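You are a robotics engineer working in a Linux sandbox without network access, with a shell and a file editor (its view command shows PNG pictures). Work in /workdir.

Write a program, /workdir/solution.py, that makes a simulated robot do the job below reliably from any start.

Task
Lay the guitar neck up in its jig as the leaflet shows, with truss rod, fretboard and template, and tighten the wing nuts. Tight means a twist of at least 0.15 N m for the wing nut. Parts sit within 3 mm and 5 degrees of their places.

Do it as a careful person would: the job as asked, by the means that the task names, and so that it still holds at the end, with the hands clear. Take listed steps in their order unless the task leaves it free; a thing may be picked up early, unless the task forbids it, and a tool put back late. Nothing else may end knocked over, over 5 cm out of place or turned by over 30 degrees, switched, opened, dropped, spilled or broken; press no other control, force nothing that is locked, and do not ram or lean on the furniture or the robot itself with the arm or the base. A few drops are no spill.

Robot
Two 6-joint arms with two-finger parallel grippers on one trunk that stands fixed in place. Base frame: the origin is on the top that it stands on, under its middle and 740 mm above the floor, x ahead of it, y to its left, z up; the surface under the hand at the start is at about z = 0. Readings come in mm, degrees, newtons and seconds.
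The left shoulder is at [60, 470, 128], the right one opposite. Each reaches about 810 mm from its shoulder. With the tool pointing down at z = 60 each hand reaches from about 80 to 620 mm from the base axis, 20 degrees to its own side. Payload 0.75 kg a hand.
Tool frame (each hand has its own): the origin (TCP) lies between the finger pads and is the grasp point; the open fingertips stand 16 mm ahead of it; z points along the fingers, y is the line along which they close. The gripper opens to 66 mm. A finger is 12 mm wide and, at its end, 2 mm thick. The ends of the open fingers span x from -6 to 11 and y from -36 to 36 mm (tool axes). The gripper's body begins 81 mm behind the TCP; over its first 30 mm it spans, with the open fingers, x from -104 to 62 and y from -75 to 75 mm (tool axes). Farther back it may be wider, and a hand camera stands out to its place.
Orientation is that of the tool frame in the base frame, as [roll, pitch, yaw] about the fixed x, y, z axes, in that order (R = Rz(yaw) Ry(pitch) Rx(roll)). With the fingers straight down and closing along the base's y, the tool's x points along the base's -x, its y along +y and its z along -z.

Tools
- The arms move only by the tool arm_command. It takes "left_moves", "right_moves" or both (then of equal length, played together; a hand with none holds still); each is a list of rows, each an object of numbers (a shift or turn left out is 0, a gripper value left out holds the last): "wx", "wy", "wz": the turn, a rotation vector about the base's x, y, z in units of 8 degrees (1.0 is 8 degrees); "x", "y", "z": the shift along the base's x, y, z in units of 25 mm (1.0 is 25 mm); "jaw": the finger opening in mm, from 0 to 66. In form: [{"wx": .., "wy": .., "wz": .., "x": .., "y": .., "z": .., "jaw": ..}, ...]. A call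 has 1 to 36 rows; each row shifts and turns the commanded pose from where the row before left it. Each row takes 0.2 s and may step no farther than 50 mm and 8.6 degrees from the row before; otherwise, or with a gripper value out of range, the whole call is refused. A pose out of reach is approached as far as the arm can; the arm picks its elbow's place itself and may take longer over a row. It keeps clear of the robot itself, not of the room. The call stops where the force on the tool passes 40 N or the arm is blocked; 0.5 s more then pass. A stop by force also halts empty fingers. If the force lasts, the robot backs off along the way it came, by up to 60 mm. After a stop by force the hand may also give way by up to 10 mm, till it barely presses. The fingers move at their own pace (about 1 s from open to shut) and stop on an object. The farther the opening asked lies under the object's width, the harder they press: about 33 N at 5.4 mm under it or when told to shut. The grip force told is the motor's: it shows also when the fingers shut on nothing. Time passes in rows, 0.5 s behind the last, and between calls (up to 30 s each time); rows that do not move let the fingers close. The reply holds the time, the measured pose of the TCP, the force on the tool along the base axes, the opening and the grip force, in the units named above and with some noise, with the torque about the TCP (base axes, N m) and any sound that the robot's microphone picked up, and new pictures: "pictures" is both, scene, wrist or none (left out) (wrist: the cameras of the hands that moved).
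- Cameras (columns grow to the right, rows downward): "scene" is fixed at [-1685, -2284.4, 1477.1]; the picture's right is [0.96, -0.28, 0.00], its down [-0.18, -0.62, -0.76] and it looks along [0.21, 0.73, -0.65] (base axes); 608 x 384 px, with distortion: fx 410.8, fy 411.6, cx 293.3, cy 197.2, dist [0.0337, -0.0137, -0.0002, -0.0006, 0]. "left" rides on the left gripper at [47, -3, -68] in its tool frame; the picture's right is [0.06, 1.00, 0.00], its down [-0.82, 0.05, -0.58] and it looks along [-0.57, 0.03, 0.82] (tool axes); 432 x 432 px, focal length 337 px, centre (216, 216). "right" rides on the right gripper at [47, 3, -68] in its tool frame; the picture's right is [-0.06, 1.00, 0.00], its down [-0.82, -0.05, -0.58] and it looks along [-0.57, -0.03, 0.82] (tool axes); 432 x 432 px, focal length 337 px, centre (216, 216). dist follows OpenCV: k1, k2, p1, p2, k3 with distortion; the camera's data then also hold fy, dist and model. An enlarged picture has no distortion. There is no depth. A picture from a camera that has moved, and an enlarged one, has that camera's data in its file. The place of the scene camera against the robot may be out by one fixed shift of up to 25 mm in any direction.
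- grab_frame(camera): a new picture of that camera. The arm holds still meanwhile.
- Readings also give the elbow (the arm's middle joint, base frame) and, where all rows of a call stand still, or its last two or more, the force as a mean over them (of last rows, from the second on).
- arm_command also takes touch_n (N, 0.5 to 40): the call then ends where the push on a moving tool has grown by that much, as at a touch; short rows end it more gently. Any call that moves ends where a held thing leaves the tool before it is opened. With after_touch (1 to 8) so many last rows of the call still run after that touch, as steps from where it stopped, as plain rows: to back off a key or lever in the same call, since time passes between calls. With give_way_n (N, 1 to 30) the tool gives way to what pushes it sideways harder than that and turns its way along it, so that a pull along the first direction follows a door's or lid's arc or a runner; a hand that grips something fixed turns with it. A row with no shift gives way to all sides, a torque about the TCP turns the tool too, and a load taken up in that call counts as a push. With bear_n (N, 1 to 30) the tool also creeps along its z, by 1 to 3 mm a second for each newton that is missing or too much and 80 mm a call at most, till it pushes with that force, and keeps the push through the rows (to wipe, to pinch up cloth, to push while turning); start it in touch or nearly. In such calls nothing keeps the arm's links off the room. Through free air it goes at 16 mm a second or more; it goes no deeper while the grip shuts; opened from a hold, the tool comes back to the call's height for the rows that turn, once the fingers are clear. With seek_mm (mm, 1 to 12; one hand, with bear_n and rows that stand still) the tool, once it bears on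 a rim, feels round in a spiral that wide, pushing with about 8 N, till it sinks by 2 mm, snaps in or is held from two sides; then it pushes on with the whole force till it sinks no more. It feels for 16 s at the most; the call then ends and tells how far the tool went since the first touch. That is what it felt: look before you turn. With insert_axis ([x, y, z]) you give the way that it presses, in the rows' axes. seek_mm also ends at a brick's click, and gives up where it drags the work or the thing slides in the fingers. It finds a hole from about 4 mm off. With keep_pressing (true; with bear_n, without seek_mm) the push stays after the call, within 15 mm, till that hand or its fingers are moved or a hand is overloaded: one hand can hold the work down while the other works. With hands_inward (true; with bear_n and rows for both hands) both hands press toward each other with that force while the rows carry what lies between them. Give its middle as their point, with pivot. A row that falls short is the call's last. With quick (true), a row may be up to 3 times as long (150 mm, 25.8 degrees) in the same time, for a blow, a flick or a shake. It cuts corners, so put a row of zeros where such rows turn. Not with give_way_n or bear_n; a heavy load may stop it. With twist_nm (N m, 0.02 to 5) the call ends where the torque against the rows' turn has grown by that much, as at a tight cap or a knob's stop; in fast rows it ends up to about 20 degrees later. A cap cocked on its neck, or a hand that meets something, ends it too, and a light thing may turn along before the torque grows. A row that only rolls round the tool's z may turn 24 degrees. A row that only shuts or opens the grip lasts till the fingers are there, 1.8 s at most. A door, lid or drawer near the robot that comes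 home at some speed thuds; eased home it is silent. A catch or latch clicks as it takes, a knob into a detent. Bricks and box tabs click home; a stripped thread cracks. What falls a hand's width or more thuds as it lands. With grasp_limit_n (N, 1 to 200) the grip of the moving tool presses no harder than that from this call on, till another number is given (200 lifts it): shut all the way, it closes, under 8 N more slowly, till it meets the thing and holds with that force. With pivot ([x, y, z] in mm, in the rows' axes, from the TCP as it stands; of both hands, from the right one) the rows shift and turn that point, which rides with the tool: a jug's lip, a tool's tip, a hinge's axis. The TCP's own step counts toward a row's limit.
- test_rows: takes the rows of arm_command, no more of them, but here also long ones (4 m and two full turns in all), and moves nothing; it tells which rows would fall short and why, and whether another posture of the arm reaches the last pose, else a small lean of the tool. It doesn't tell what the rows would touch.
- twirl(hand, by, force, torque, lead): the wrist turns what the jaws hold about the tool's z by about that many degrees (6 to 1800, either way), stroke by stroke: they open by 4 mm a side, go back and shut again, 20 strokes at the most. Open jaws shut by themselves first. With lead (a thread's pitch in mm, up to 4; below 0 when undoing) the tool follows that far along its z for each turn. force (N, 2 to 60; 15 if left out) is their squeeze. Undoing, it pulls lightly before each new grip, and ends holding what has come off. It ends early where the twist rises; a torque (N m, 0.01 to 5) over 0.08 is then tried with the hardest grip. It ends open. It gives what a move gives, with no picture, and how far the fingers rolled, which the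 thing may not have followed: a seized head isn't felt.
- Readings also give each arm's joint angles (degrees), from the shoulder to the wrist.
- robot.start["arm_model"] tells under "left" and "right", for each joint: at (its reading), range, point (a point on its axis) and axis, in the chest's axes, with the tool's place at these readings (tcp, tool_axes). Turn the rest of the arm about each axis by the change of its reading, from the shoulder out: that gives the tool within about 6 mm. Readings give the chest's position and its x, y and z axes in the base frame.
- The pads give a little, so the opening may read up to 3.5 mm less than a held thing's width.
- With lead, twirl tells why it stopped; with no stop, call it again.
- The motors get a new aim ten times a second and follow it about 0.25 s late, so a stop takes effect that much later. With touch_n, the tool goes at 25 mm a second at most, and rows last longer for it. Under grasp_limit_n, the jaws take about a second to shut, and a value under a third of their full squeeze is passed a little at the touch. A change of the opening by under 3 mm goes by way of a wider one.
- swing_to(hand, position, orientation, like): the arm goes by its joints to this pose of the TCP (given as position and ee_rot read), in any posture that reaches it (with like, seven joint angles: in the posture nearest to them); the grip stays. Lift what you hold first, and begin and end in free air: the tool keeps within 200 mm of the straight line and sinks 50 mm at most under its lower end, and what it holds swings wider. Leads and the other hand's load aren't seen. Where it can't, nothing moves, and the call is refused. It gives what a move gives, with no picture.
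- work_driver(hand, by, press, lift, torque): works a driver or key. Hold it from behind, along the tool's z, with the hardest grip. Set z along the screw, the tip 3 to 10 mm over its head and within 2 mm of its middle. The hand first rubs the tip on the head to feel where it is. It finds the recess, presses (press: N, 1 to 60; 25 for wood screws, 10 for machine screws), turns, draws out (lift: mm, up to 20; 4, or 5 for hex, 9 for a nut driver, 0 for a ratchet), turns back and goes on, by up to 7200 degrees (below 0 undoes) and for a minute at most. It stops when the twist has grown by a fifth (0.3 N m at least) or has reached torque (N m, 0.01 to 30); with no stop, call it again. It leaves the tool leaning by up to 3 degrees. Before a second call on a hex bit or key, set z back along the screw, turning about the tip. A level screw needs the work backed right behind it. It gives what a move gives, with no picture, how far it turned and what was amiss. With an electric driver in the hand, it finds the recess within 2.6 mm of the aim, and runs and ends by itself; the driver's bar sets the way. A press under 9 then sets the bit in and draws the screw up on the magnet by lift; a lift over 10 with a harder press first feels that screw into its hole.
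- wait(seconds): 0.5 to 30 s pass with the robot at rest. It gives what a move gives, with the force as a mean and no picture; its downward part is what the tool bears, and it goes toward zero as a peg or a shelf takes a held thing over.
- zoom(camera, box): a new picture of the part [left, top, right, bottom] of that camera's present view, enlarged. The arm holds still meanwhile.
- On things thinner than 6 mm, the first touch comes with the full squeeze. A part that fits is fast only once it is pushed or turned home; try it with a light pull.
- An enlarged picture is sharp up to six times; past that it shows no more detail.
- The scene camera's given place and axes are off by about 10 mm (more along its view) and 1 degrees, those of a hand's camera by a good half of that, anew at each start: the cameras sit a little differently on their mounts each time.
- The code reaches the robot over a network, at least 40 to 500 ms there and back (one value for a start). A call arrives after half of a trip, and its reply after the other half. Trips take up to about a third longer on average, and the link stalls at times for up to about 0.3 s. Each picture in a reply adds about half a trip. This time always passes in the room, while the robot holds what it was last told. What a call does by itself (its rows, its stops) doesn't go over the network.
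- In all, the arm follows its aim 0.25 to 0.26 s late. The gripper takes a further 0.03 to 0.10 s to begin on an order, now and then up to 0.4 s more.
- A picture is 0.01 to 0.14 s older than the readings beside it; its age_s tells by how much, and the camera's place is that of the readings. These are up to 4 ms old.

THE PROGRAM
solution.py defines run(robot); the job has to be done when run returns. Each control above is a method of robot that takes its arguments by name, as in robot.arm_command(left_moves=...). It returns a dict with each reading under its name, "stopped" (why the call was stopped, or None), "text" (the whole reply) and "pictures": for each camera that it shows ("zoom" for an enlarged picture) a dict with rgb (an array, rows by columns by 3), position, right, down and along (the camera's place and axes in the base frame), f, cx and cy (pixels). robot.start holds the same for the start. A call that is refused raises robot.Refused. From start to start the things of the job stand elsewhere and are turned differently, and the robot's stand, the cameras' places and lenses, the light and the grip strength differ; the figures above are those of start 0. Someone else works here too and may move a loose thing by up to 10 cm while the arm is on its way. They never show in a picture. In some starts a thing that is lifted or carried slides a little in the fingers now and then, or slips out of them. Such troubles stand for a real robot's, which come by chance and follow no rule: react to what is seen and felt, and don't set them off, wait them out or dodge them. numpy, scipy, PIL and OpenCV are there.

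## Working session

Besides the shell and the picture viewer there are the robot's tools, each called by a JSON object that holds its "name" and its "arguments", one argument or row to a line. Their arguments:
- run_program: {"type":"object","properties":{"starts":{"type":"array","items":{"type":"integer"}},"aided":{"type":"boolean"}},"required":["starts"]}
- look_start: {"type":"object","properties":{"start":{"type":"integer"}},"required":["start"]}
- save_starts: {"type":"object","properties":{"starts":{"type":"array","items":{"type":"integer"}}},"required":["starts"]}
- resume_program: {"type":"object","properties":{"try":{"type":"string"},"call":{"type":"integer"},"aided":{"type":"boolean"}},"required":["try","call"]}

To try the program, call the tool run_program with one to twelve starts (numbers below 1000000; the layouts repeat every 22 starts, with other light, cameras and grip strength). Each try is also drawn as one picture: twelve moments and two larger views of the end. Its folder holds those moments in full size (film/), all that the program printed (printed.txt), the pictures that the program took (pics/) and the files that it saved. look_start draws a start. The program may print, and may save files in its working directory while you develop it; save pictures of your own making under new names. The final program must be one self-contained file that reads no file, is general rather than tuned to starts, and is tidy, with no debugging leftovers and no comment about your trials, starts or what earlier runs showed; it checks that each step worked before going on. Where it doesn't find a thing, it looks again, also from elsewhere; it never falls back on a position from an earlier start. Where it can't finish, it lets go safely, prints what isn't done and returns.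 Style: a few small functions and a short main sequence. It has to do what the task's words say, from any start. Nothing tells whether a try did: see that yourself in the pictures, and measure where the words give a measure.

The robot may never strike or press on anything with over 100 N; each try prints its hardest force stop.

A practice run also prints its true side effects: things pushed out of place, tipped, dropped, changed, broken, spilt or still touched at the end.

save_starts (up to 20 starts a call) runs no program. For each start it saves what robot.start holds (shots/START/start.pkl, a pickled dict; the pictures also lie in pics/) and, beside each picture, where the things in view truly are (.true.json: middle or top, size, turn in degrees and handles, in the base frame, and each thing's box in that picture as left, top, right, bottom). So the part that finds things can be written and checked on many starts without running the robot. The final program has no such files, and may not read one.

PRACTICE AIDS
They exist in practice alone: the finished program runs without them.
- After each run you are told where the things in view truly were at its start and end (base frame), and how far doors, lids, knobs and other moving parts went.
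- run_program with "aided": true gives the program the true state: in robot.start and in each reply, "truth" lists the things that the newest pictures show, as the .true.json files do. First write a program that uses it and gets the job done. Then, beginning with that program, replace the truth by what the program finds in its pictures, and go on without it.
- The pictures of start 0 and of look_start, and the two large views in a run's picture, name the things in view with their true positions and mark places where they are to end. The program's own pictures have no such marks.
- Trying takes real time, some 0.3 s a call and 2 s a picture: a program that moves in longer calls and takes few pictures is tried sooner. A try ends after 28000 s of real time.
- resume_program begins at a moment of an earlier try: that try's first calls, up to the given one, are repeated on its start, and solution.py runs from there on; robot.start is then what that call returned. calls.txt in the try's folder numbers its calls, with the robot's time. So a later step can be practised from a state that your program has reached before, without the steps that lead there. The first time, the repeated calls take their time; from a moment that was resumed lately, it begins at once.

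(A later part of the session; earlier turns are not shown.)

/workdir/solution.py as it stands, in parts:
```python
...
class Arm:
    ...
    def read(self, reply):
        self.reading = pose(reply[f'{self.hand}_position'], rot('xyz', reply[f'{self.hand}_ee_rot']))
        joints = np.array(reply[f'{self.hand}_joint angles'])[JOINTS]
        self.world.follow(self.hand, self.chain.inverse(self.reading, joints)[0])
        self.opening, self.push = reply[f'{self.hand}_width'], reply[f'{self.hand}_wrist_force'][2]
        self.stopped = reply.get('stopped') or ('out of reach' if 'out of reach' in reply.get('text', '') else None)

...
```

View /workdir/pics/a.png

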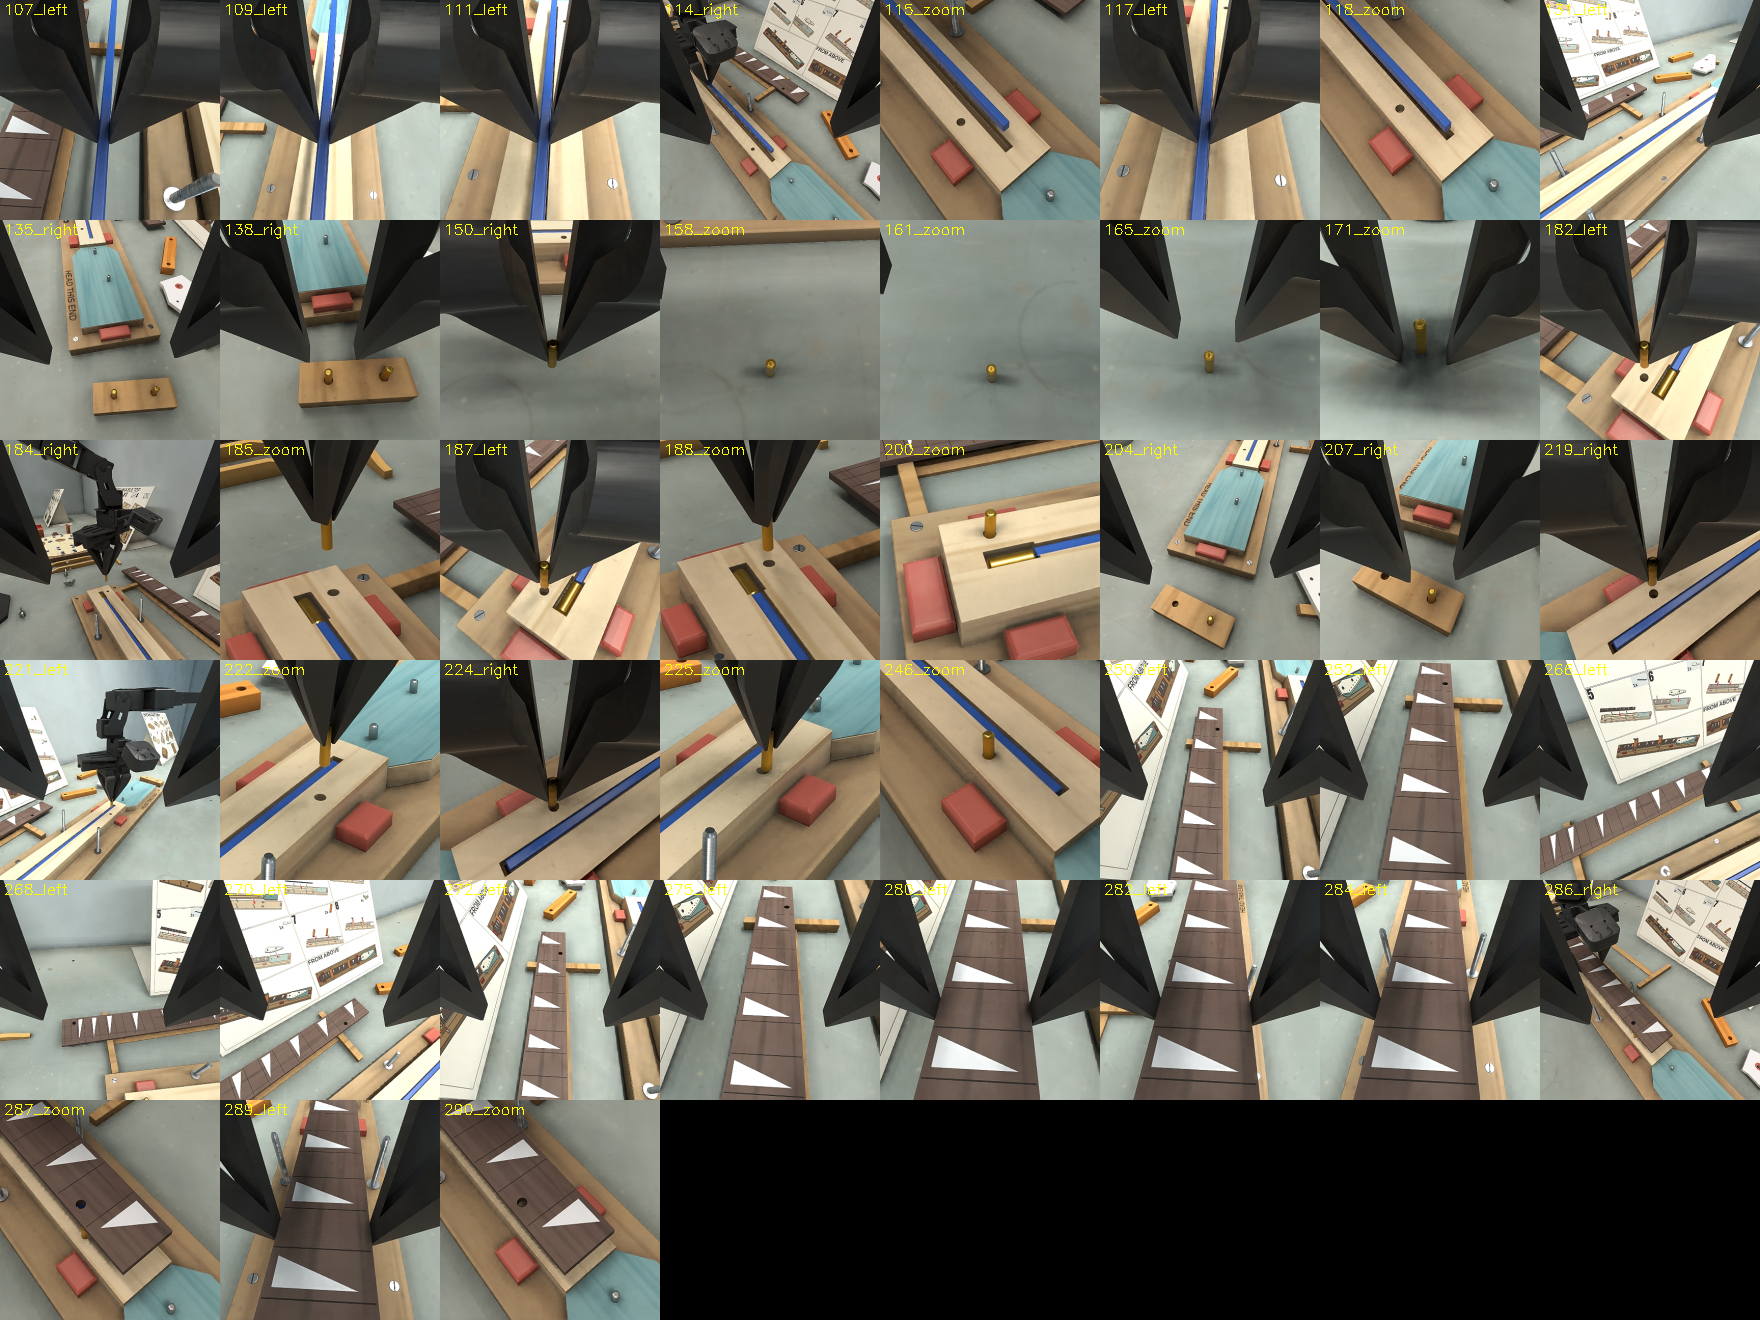

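```bash
cd /workdir && cmp solution.py final_candidate_040.py && echo same && wc -l solution.py && ls runs | grep 040_ && cat mont.py && ls runs/040_start127 && ls runs/040_start127/pics | wc -l
```

```text
same
2015 solution.py
040_start117
040_start124
040_start126
040_start127
040_start128
040_start129
040_start130
040_start131
040_start132
040_start133
040_start134
040_start135
import sys,cv2,glob,os,numpy as np
# mont.py run first last [cols size] : the program's own pictures
run=sys.argv[1];fs=sorted(glob.glob(f'/workdir/runs/{run}/pics/*.png'),key=lambda f:int(os.path.basename(f).split('_')[0]))
n=lambda f:int(os.path.basename(f).split('_')[0])
if ',' in sys.argv[2]: want=set(map(int,sys.argv[2].strip(',').split(',')));fs=[f for f in fs if n(f) in want];a=sys.argv[3:]
else: fs=[f for f in fs if int(sys.argv[2])<=n(f)<=int(sys.argv[3])];a=sys.argv[4:]
c=int(a[0]) if a else 6;z=int(a[1]) if len(a)>1 else 280
ims=[]
for f in fs:
    im=np.ascontiguousarray(cv2.resize(cv2.imread(f),(z,z),interpolation=cv2.INTER_AREA)[::-1,::-1]);cv2.putText(im,os.path.basename(f)[:-4],(3,14),0,.5,(0,255,255),1);ims.append(im)
while len(ims)%c: ims.append(ims[0]*0)
cv2.imwrite('/workdir/pics/a.png',np.vstack([np.hstack(ims[i:i+c]) for i in range(0,len(ims),c)]))
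calls.txt
film
film.png
pics
printed.txt
solution.py
320
```

```bash
cd /workdir && head -c 1500 runs/040_start127/calls.txt; echo; wc -l runs/040_start1*/calls.txt; for d in runs/040_start1*; do echo "== $d"; cat $d/printed.txt; done
```

```text
1 1.1 s swing_to
2 1.2 s grab_frame
3 2.6 s swing_to
4 2.6 s grab_frame
5 5.1 s swing_to
6 5.2 s grab_frame
7 8.4 s swing_to
8 8.5 s grab_frame
9 11.1 s swing_to
10 11.1 s grab_frame
11 13.7 s swing_to
12 15.2 s swing_to
13 15.3 s grab_frame
14 16.6 s swing_to
15 16.7 s grab_frame
16 19.2 s swing_to
17 19.3 s grab_frame
18 22.5 s swing_to
19 22.6 s grab_frame
20 25.2 s swing_to
21 25.2 s grab_frame
22 27.7 s swing_to
23 41.5 s swing_to
24 41.6 s zoom
25 43.0 s swing_to
26 43.0 s zoom
27 44.9 s swing_to
28 44.9 s zoom
29 46.5 s swing_to
30 46.5 s zoom
31 50.2 s swing_to
32 52.2 s swing_to
33 52.2 s grab_frame
34 54.0 s arm_command
35 54.1 s grab_frame
36 56.1 s arm_command
37 57.7 s arm_command
38 59.3 s arm_command
39 60.9 s arm_command
40 62.9 s arm_command
41 64.3 s arm_command
42 67.1 s arm_command
43 68.1 s arm_command
44 69.9 s arm_command
45 71.9 s arm_command
46 73.1 s arm_command
47 74.3 s swing_to
48 74.4 s grab_frame
49 76.4 s swing_to
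50 76.5 s grab_frame
51 78.4 s swing_to
52 80.2 s swing_to
53 80.3 s grab_frame
54 86.6 s swing_to
55 88.5 s swing_to
56 88.6 s grab_frame
57 90.5 s arm_command
58 90.6 s grab_frame
59 92.6 s arm_command
60 94.2 s arm_command
61 95.8 s arm_command
62 97.8 s arm_command
63 99.2 s arm_command
64 101.2 s arm_command
65 101.2 s grab_frame
66 107.8 s arm_command
67 113.6 s arm_command
68 113.7 s grab_frame
69 115.7 s arm_command
70 115.7 s grab_frame
71 117.9 s swing_to
72 118.0 s grab_frame
73 118.3 s zoom
74 120.3 s arm_command
75 121.9 
   743 runs/040_start117/calls.txt
    98 runs/040_start124/calls.txt
   780 runs/040_start126/calls.txt
   817 runs/040_start127/calls.txt
   730 runs/040_start128/calls.txt
   915 runs/040_start129/calls.txt
   811 runs/040_start130/calls.txt
   725 runs/040_start131/calls.txt
   729 runs/040_start132/calls.txt
   719 runs/040_start133/calls.txt
   786 runs/040_start134/calls.txt
   772 runs/040_start135/calls.txt
  8625 total
== runs/040_start117
== runs/040_start124
Stopped: neck is lost. Not done: neck, truss rod, pins, fretboard, template, clamp bars, wing nuts.
== runs/040_start126
== runs/040_start127
== runs/040_start128
== runs/040_start129
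== runs/040_start130
== runs/040_start131
== runs/040_start132
== runs/040_start133
== runs/040_start134
== runs/040_start135
```

```bash
cd /workdir && python3 mont.py 040_start127 30 80 6 260 && cp pics/a.png pics/r127a.png && python3 mont.py 040_start135 28 70 6 260 && cp pics/a.png pics/r135a.png; grep -n "^def " solution.py | sed -n 1,200p | awk -F'def ' '{print $2}' | cut -d'(' -f1 | tr '\n' ' '
```

```text
expect rot pose flat raised yaw_of tilt_of apply moved twist_to lever spread rectangle circle jig_shape neck_shape rod_shape board_shape template_shape bar_shape block_shape pin_shape nut_shape finger_shape kind_of tipped rests rest_of footing log_colours bench_colour misfit solids_at hidden visible_edges find_edges rough_fit edge_fit fit sweep mosaic search given_mount row_between gripper_corners survey covers is_taken clear_the_way call_arm go_look look_round guesses fit_best rod_colour examine_rod visit confirm locate find_all find_again has_fallen grips crowding picks plan container is_there make_sure let_go close_in off_the_bases take fetch turning_path holding recheck bring watch_end insert line_up is_seated middle_spots put_down free_hand persist preview pick_for lower_into put_in fit_in rub fit_rod rolled nut_grip turn_nut wind_back sits_on_stud screw_down come_to_nut start_nut tighten in_turn fit_each fit_nuts run 
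```

View /workdir/pics/r127a.png

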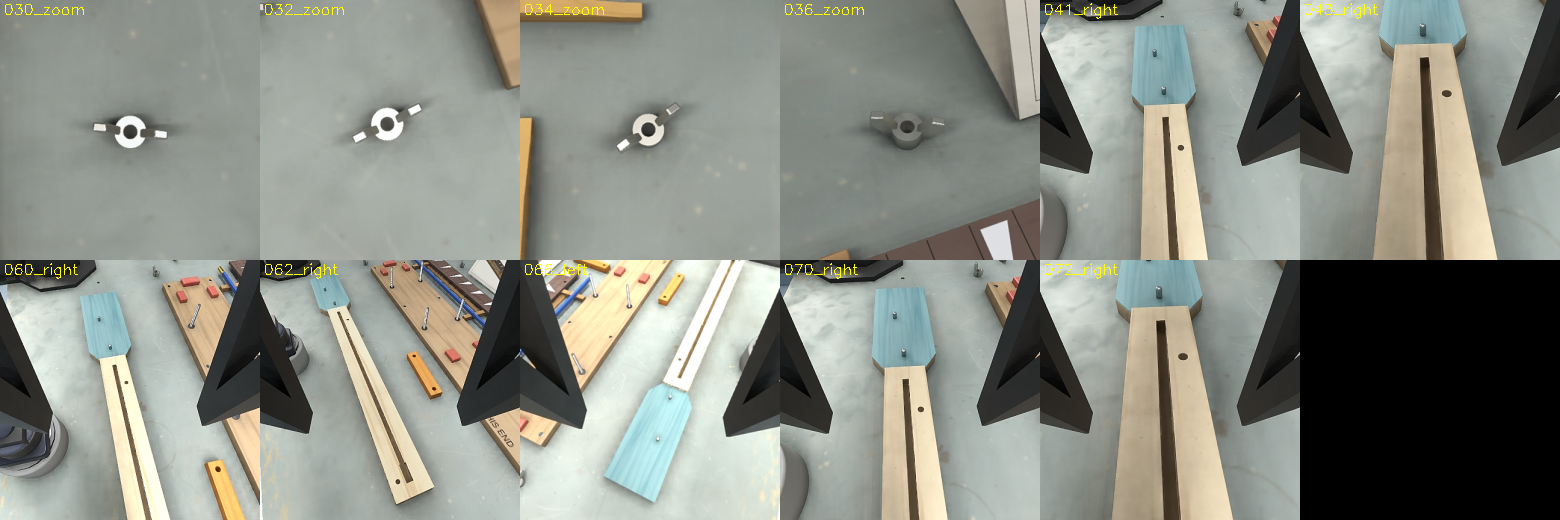

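View /workdir/pics/r135a.png

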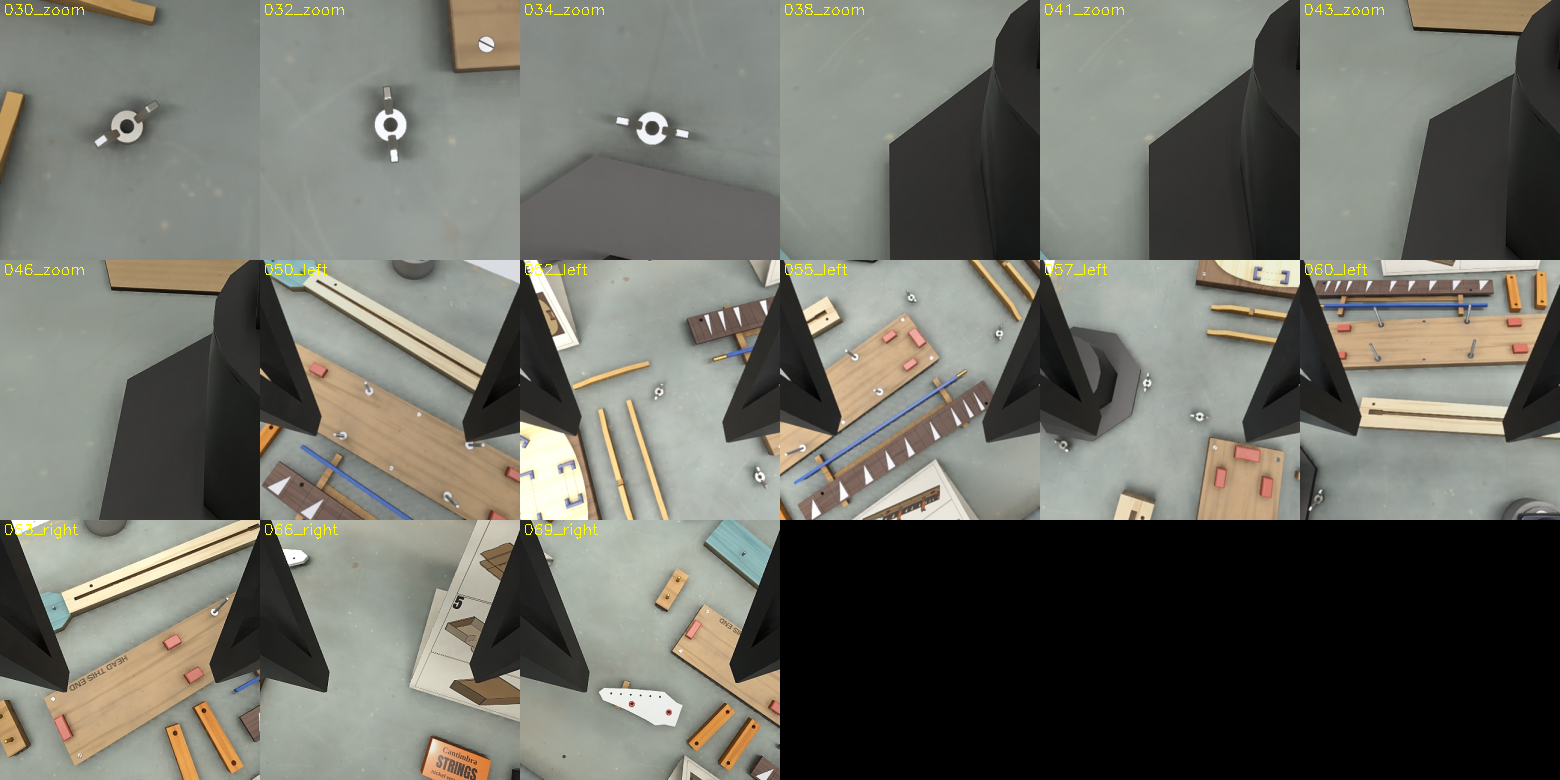

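```bash
cd /workdir && python3 mont.py 040_start127 100 330 10 160 && cp pics/a.png pics/r127b.png && python3 mont.py 040_start128 80 290 10 160 && cp pics/a.png pics/r128b.png; sed -n '/^def fit_rod/,/^def rolled/p;/^def run/,$p' solution.py
```

```text
def fit_rod(world, arms, rod, seat):
    """Drops the rod into its slot, unless it has fallen in already. Where an end catches on the rim, it rubs it in."""
    def lies_in():
        return is_seated(world, call_arm(arms, world[rod][:3, 3]), rod, seat)

    if (abs(apply(inv(world[seat.base] @ seat.pose) @ world[rod], [(-200, 0, 4), (200, 0, 4)])[:, 1]) < 12).all():
        if lies_in():
            return
        find_again(world, arms, rod)
    put_in(world, arms, rod, seat)
    if not lies_in():
        _, aside, above = (world.value[rod] - seat.pose)[:3, 3]
        expect(abs(aside) < 2 < above, 'does not lie right')
        rub(world, arms, rod)
        expect(lies_in(), 'does not lie right')


# ---------------------------------------------------------------- screwing the nuts down

CLAMP_HEIGHT = JIG_TOP + NECK_THICK + BOARD_THICK
NUT_DOWN, THREAD_TOP, PITCH = CLAMP_HEIGHT + BAR_THICK, STUD_TOP - 6.5, 1
STROKE_END = 155            # the wrist's roll at which each stroke ends
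SNUG, TIGHT = .2, .3        # N m


def rolled(arm, aim, roll):
def run(robot):
    chains = {hand: Chain(robot.start, hand) for hand in SIDE}
    world = World(chains, {hand: chains[hand].home for hand in SIDE})
    arms, left_to_do = [Arm(robot, world, hand) for hand in SIDE], list(STEPS)
    try:
        for name, step in STEPS.items():
            step(world, arms)
            left_to_do.remove(name)
    except Exception as trouble:        # whatever stops the job, the hands still have to let go
        print(f'Stopped: {trouble}. Not done: {", ".join(left_to_do)}.')
    for arm in arms:
        free_hand(world, arm)
        arm.park()
```

View /workdir/pics/r127b.png

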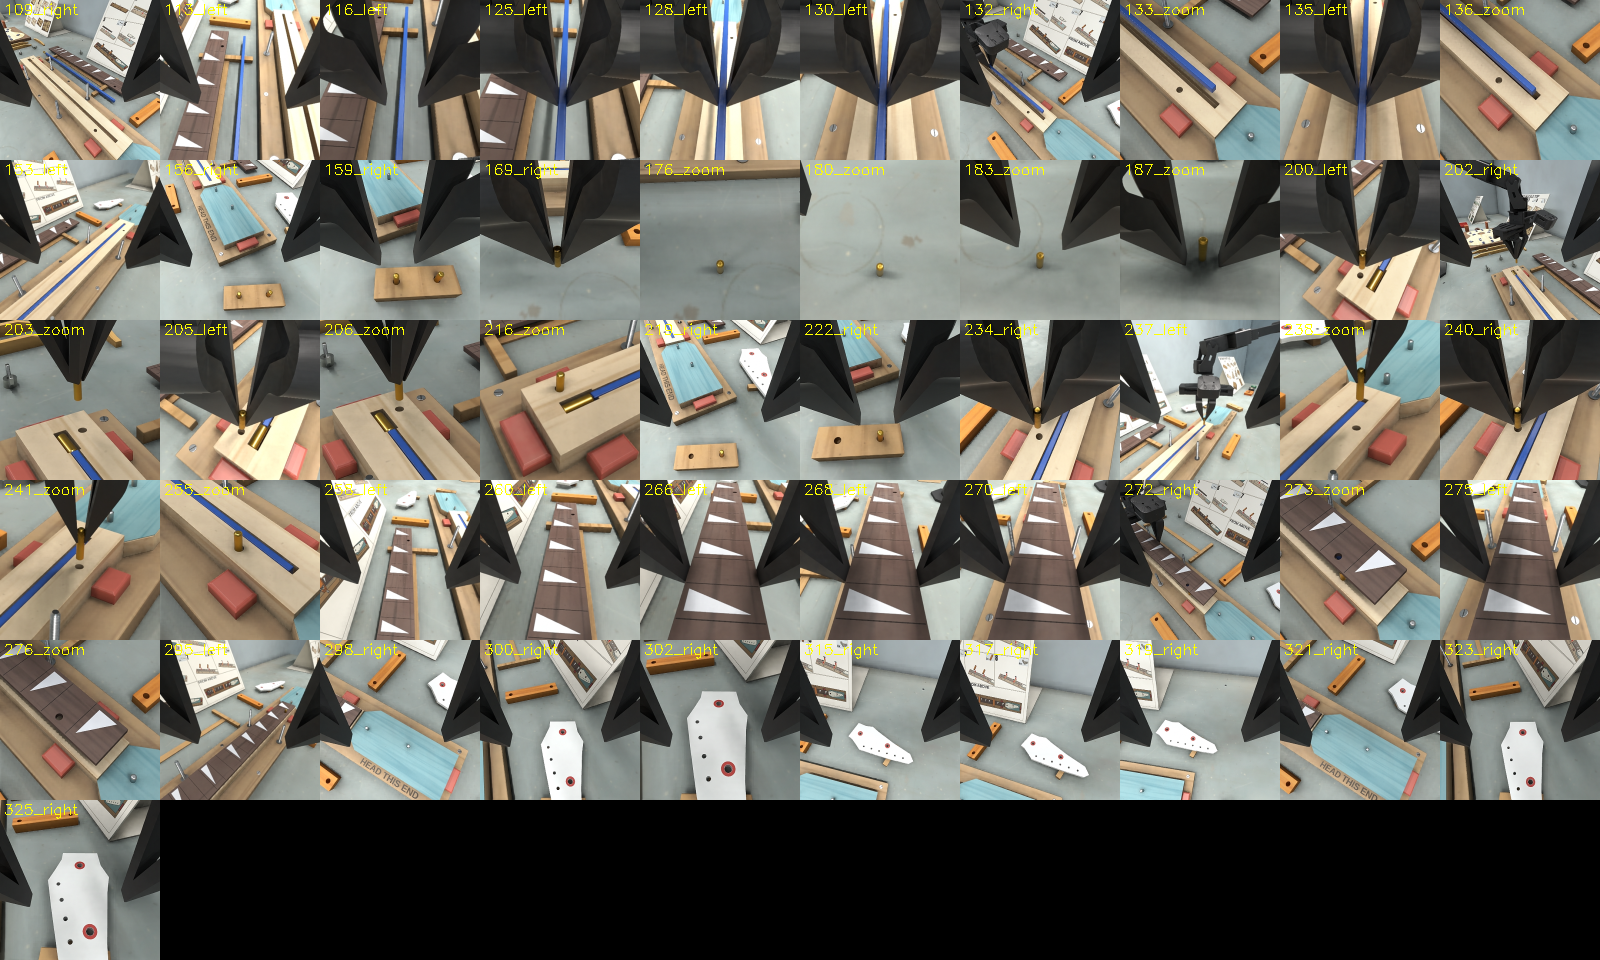

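View /workdir/pics/r128b.png

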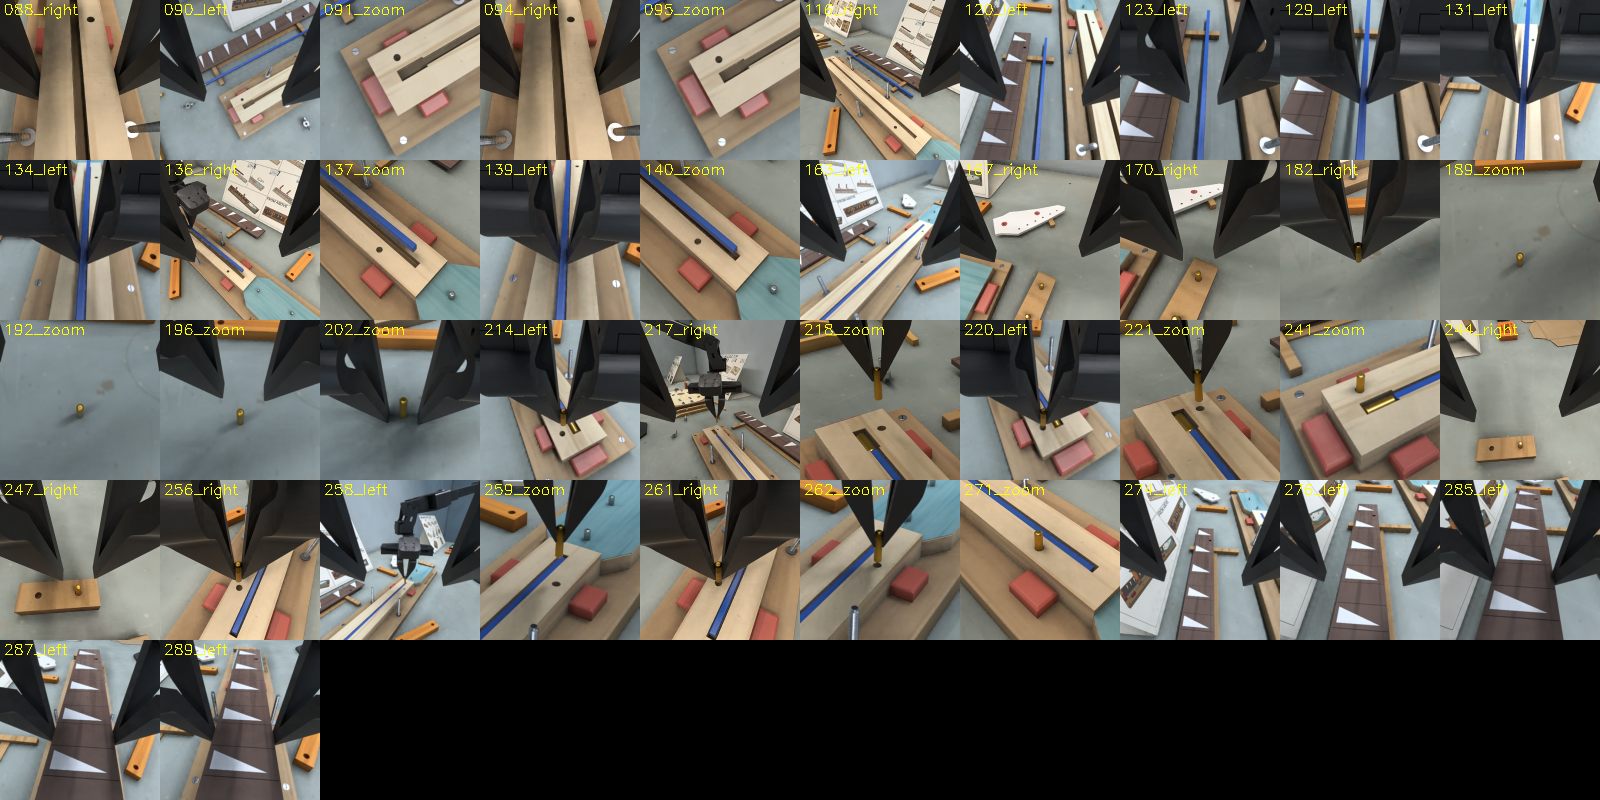

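```bash
cd /workdir && cat > /tmp/pinviews.py <<'E'
import cv2,glob,os,numpy as np
n=lambda f:int(os.path.basename(f).split('_')[0])
rows=[]
for s in (129,130,131,132,133,134,135):
    fs=sorted(glob.glob(f'runs/040_start{s}/pics/*.png'),key=n)
    sel=[]
    for a,b in zip(fs,fs[1:]):
        if 'zoom' in b and 'zoom' in a and n(b)-n(a)>=6:
            im=cv2.imread(b).astype(int)
            blue=((im[...,0]-im[...,2]>60)&(im[...,0]-im[...,1]>35)).mean()
            if blue>.003: sel.append(b)
    ims=[]
    for f in sel[:6]:
        im=np.ascontiguousarray(cv2.resize(cv2.imread(f),(215,215),interpolation=cv2.INTER_AREA)[::-1,::-1]);cv2.putText(im,f'{s}:{n(f)}',(3,14),0,.5,(0,255,255),1);ims.append(im)
    while len(ims)<3: ims.append(np.zeros((215,215,3),np.uint8))
    print(s,[n(f) for f in sel]); rows+=ims[:3]
while len(rows)%6: rows.append(rows[0]*0)
cv2.imwrite('pics/pins.png',np.vstack([np.hstack(rows[i:i+6]) for i in range(0,len(rows),6)]))
E
python3 /tmp/pinviews.py
python3 mont.py 040_start129 300 420 10 160 && cp pics/a.png pics/r129.png; python3 mont.py 040_start131 245 300 10 160 && cp pics/a.png pics/r131.png; python3 mont.py 040_start134 355 420 10 160 && cp pics/a.png pics/r134.png; python3 mont.py 040_start127 335 400 10 160 && cp pics/a.png pics/r127c.png
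python3 -c "
import cv2,numpy as np
cv2.imwrite('pics/rec.png',np.vstack([cv2.imread(f'pics/{f}.png') for f in ('r129','r131','r134','r127c')]))"
```

```text
129 [239, 282]
130 [203, 234]
131 [181, 217]
132 [208, 241]
133 [207, 243]
134 [203, 238]
135 [238, 272]
```

View /workdir/pics/pins.png

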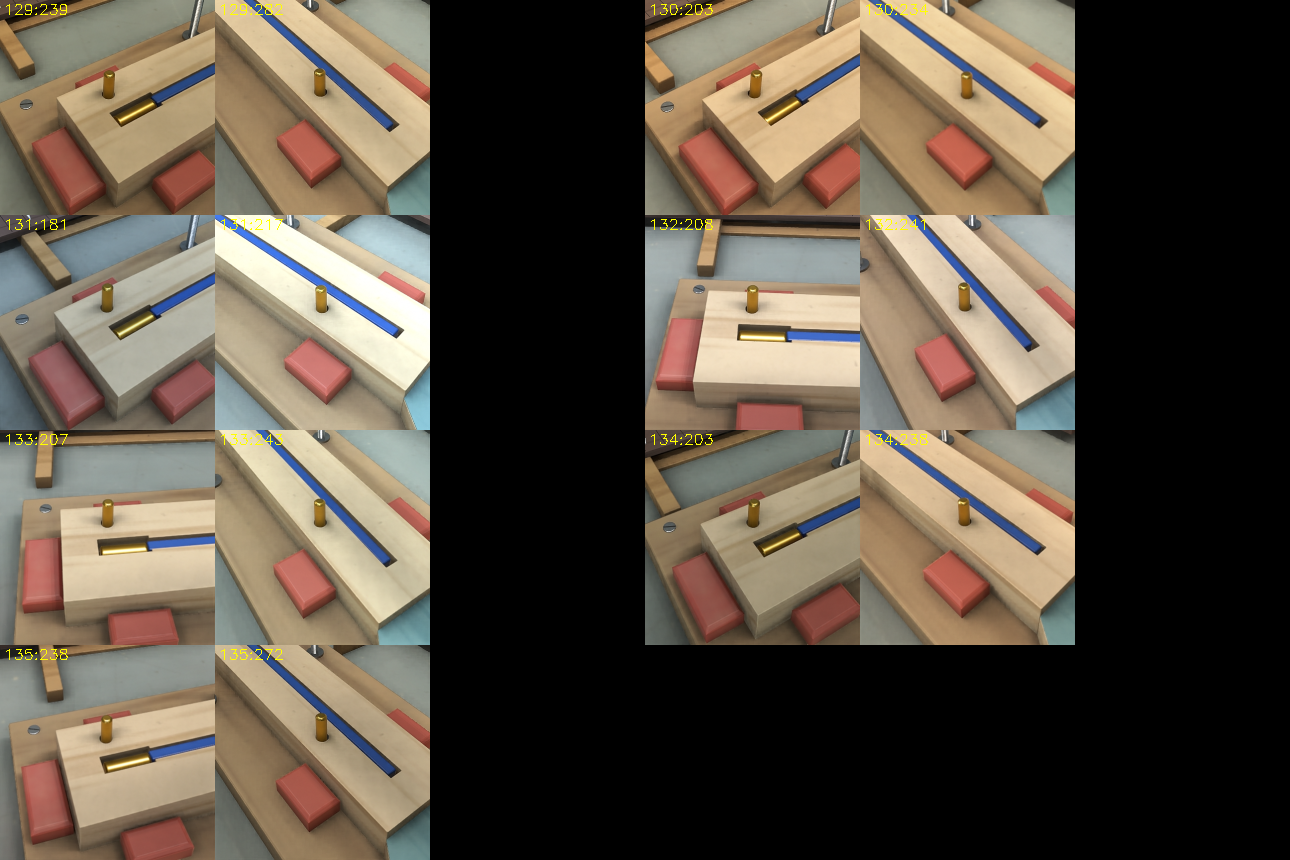

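View /workdir/pics/rec.png

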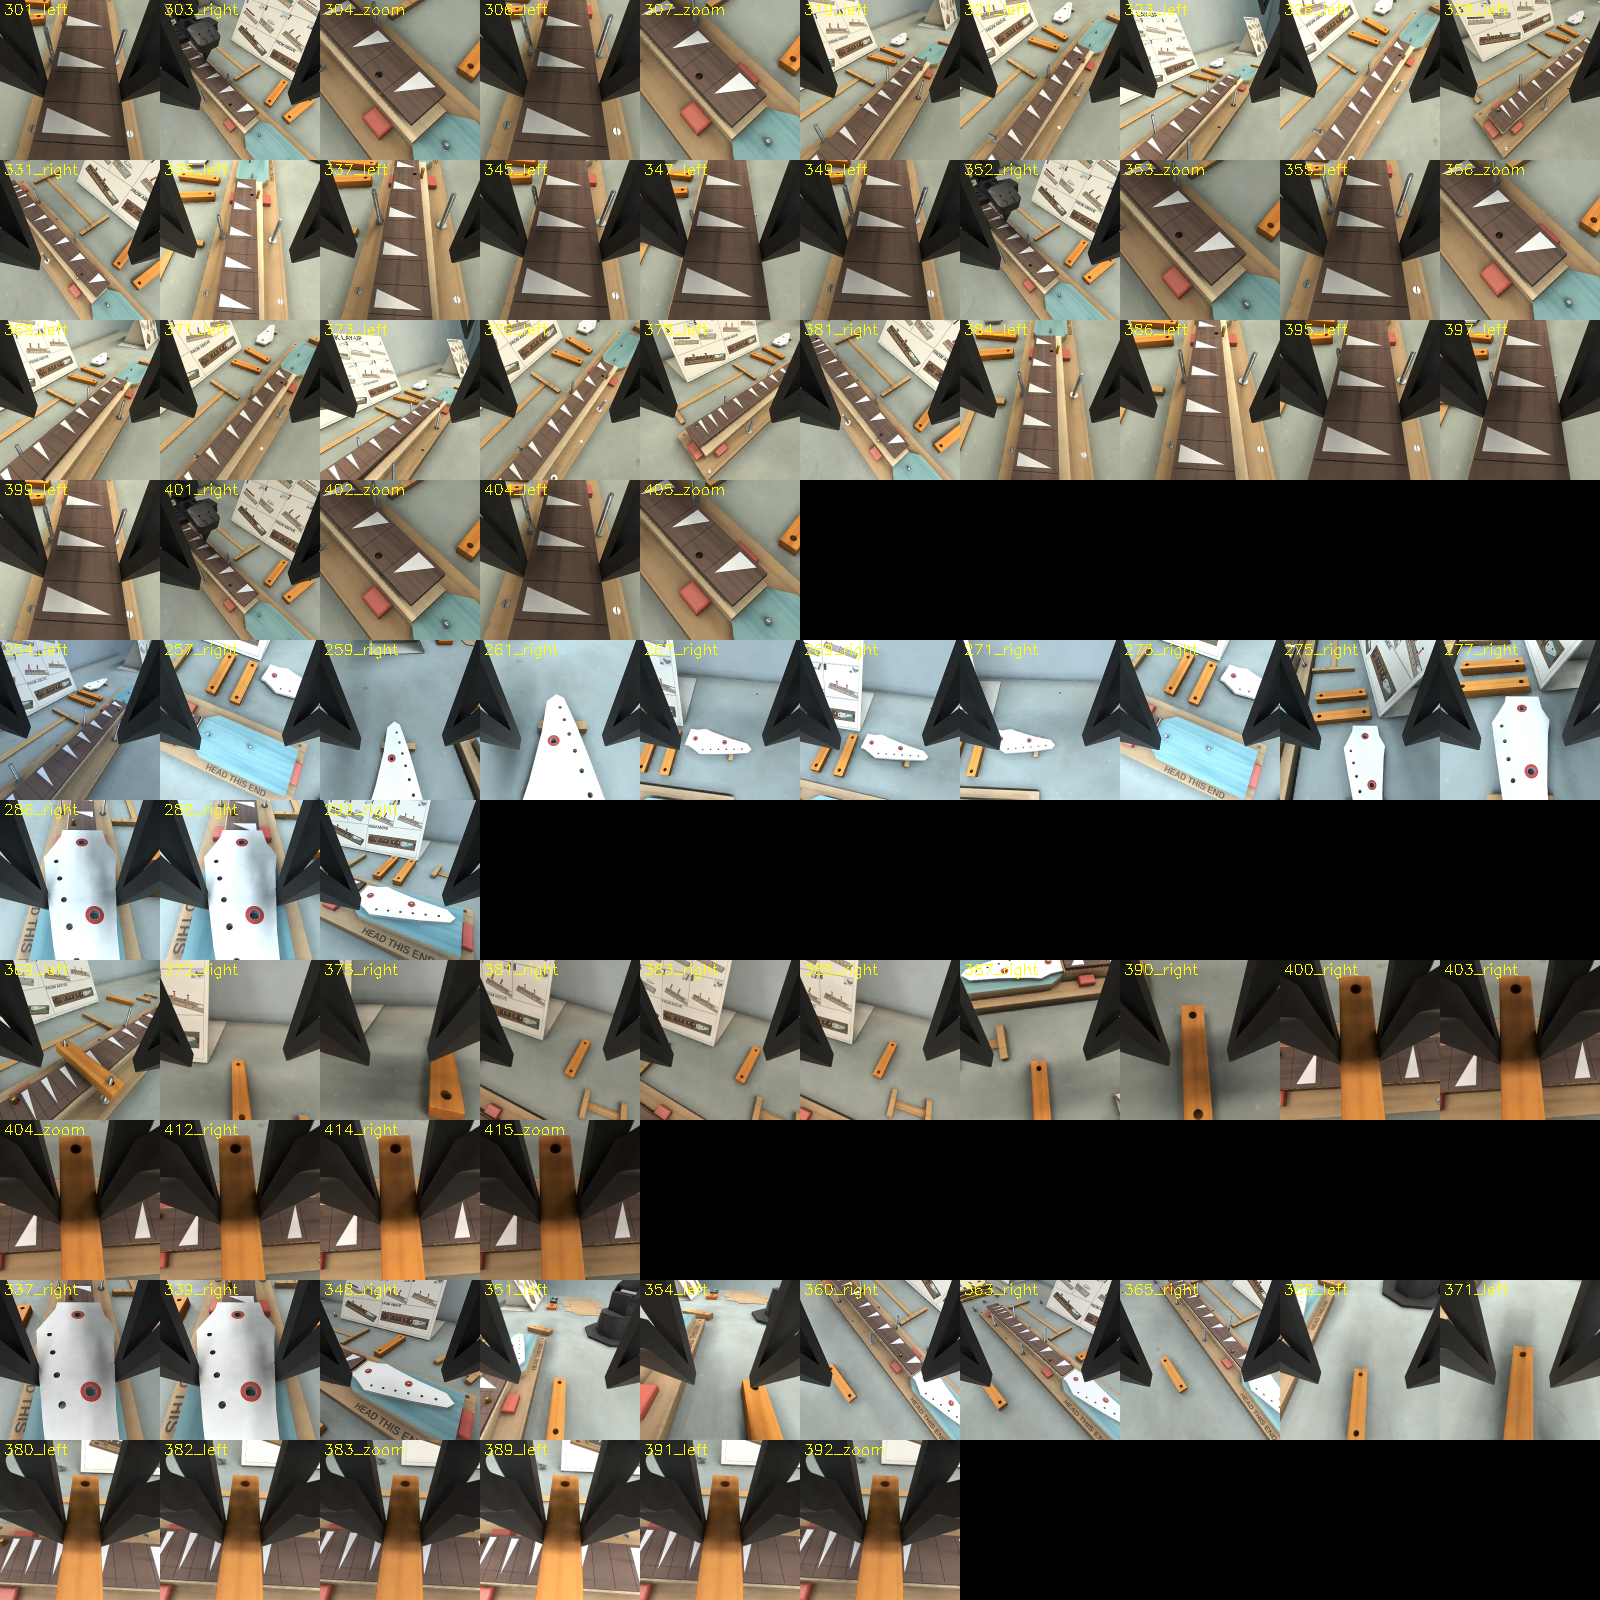

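```bash
cd /workdir && python3 mont.py 040_start129 406 520 5 320 && cp pics/a.png pics/r129b.png; grep -nE "open\(|pickle|truth|imwrite|\.save|start ?[0-9]|trial|debug|TODO|print\(" solution.py; python3 -m pyflakes solution.py 2>&1 | head; python3 -c "import ast;ast.parse(open('solution.py').read());print('parses')"; sed -n 1,30p solution.py
```

```text
2012:        print(f'Stopped: {trouble}. Not done: {", ".join(left_to_do)}.')
python3.13: No module named pyflakes
parses
"""Lays a guitar neck up in its jig.

The hand cameras match edge models of the parts. One Kalman filter holds the places of the parts, on the bench
or in a hand, together with the errors of the arms' readings and of the cameras' mounts. Lengths are in mm.
"""
import copy
from collections import namedtuple
from contextlib import suppress
from itertools import product

import cv2
import numpy as np
from scipy.linalg import block_diag, eigvalsh
from scipy.spatial import ConvexHull
from scipy.spatial.transform import Rotation

inv, norm = np.linalg.inv, np.linalg.norm
SIDE = {'left': 1, 'right': -1}


class Trouble(Exception):
    """A step cannot be finished."""


class Mishap(Exception):
    """A part is not where or how it should be; the step is worth another try."""


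class Slipped(Mishap):
    """A part is no longer in the fingers as it was taken."""
```

View /workdir/pics/r129b.png

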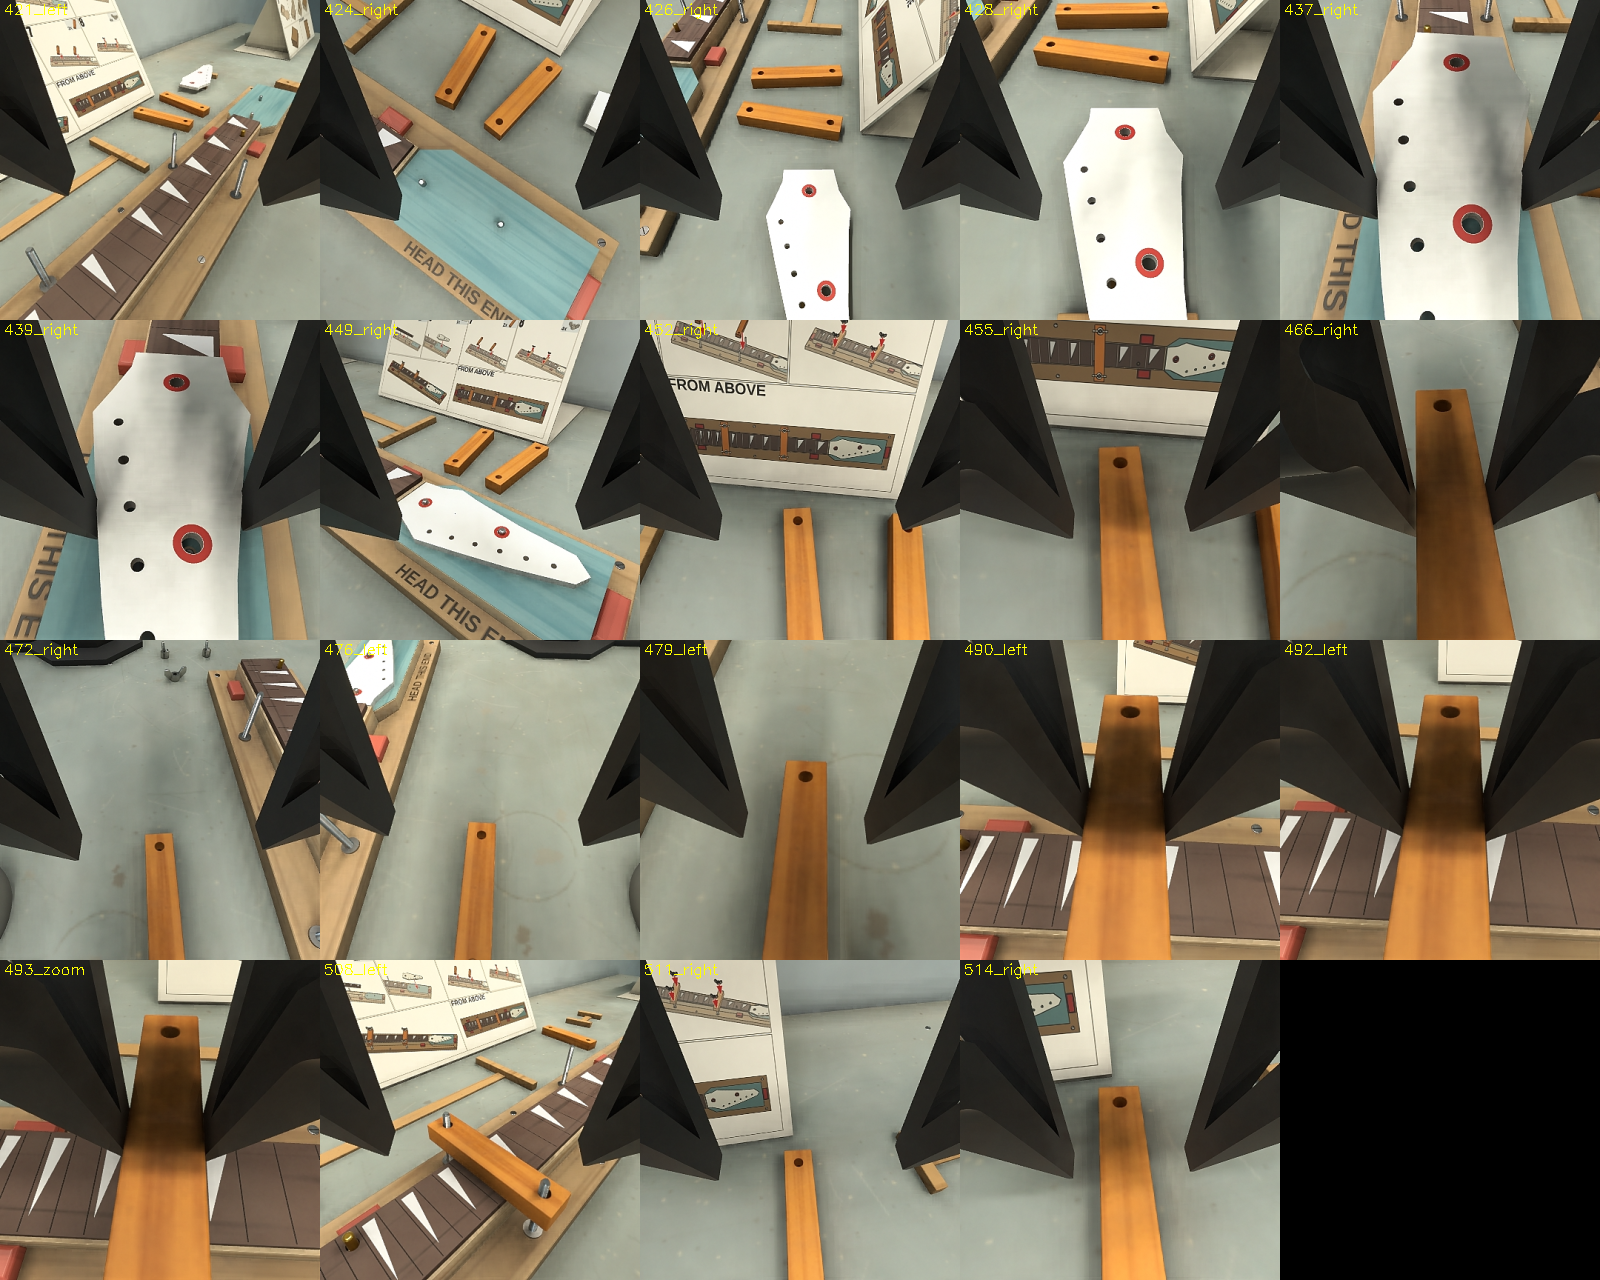

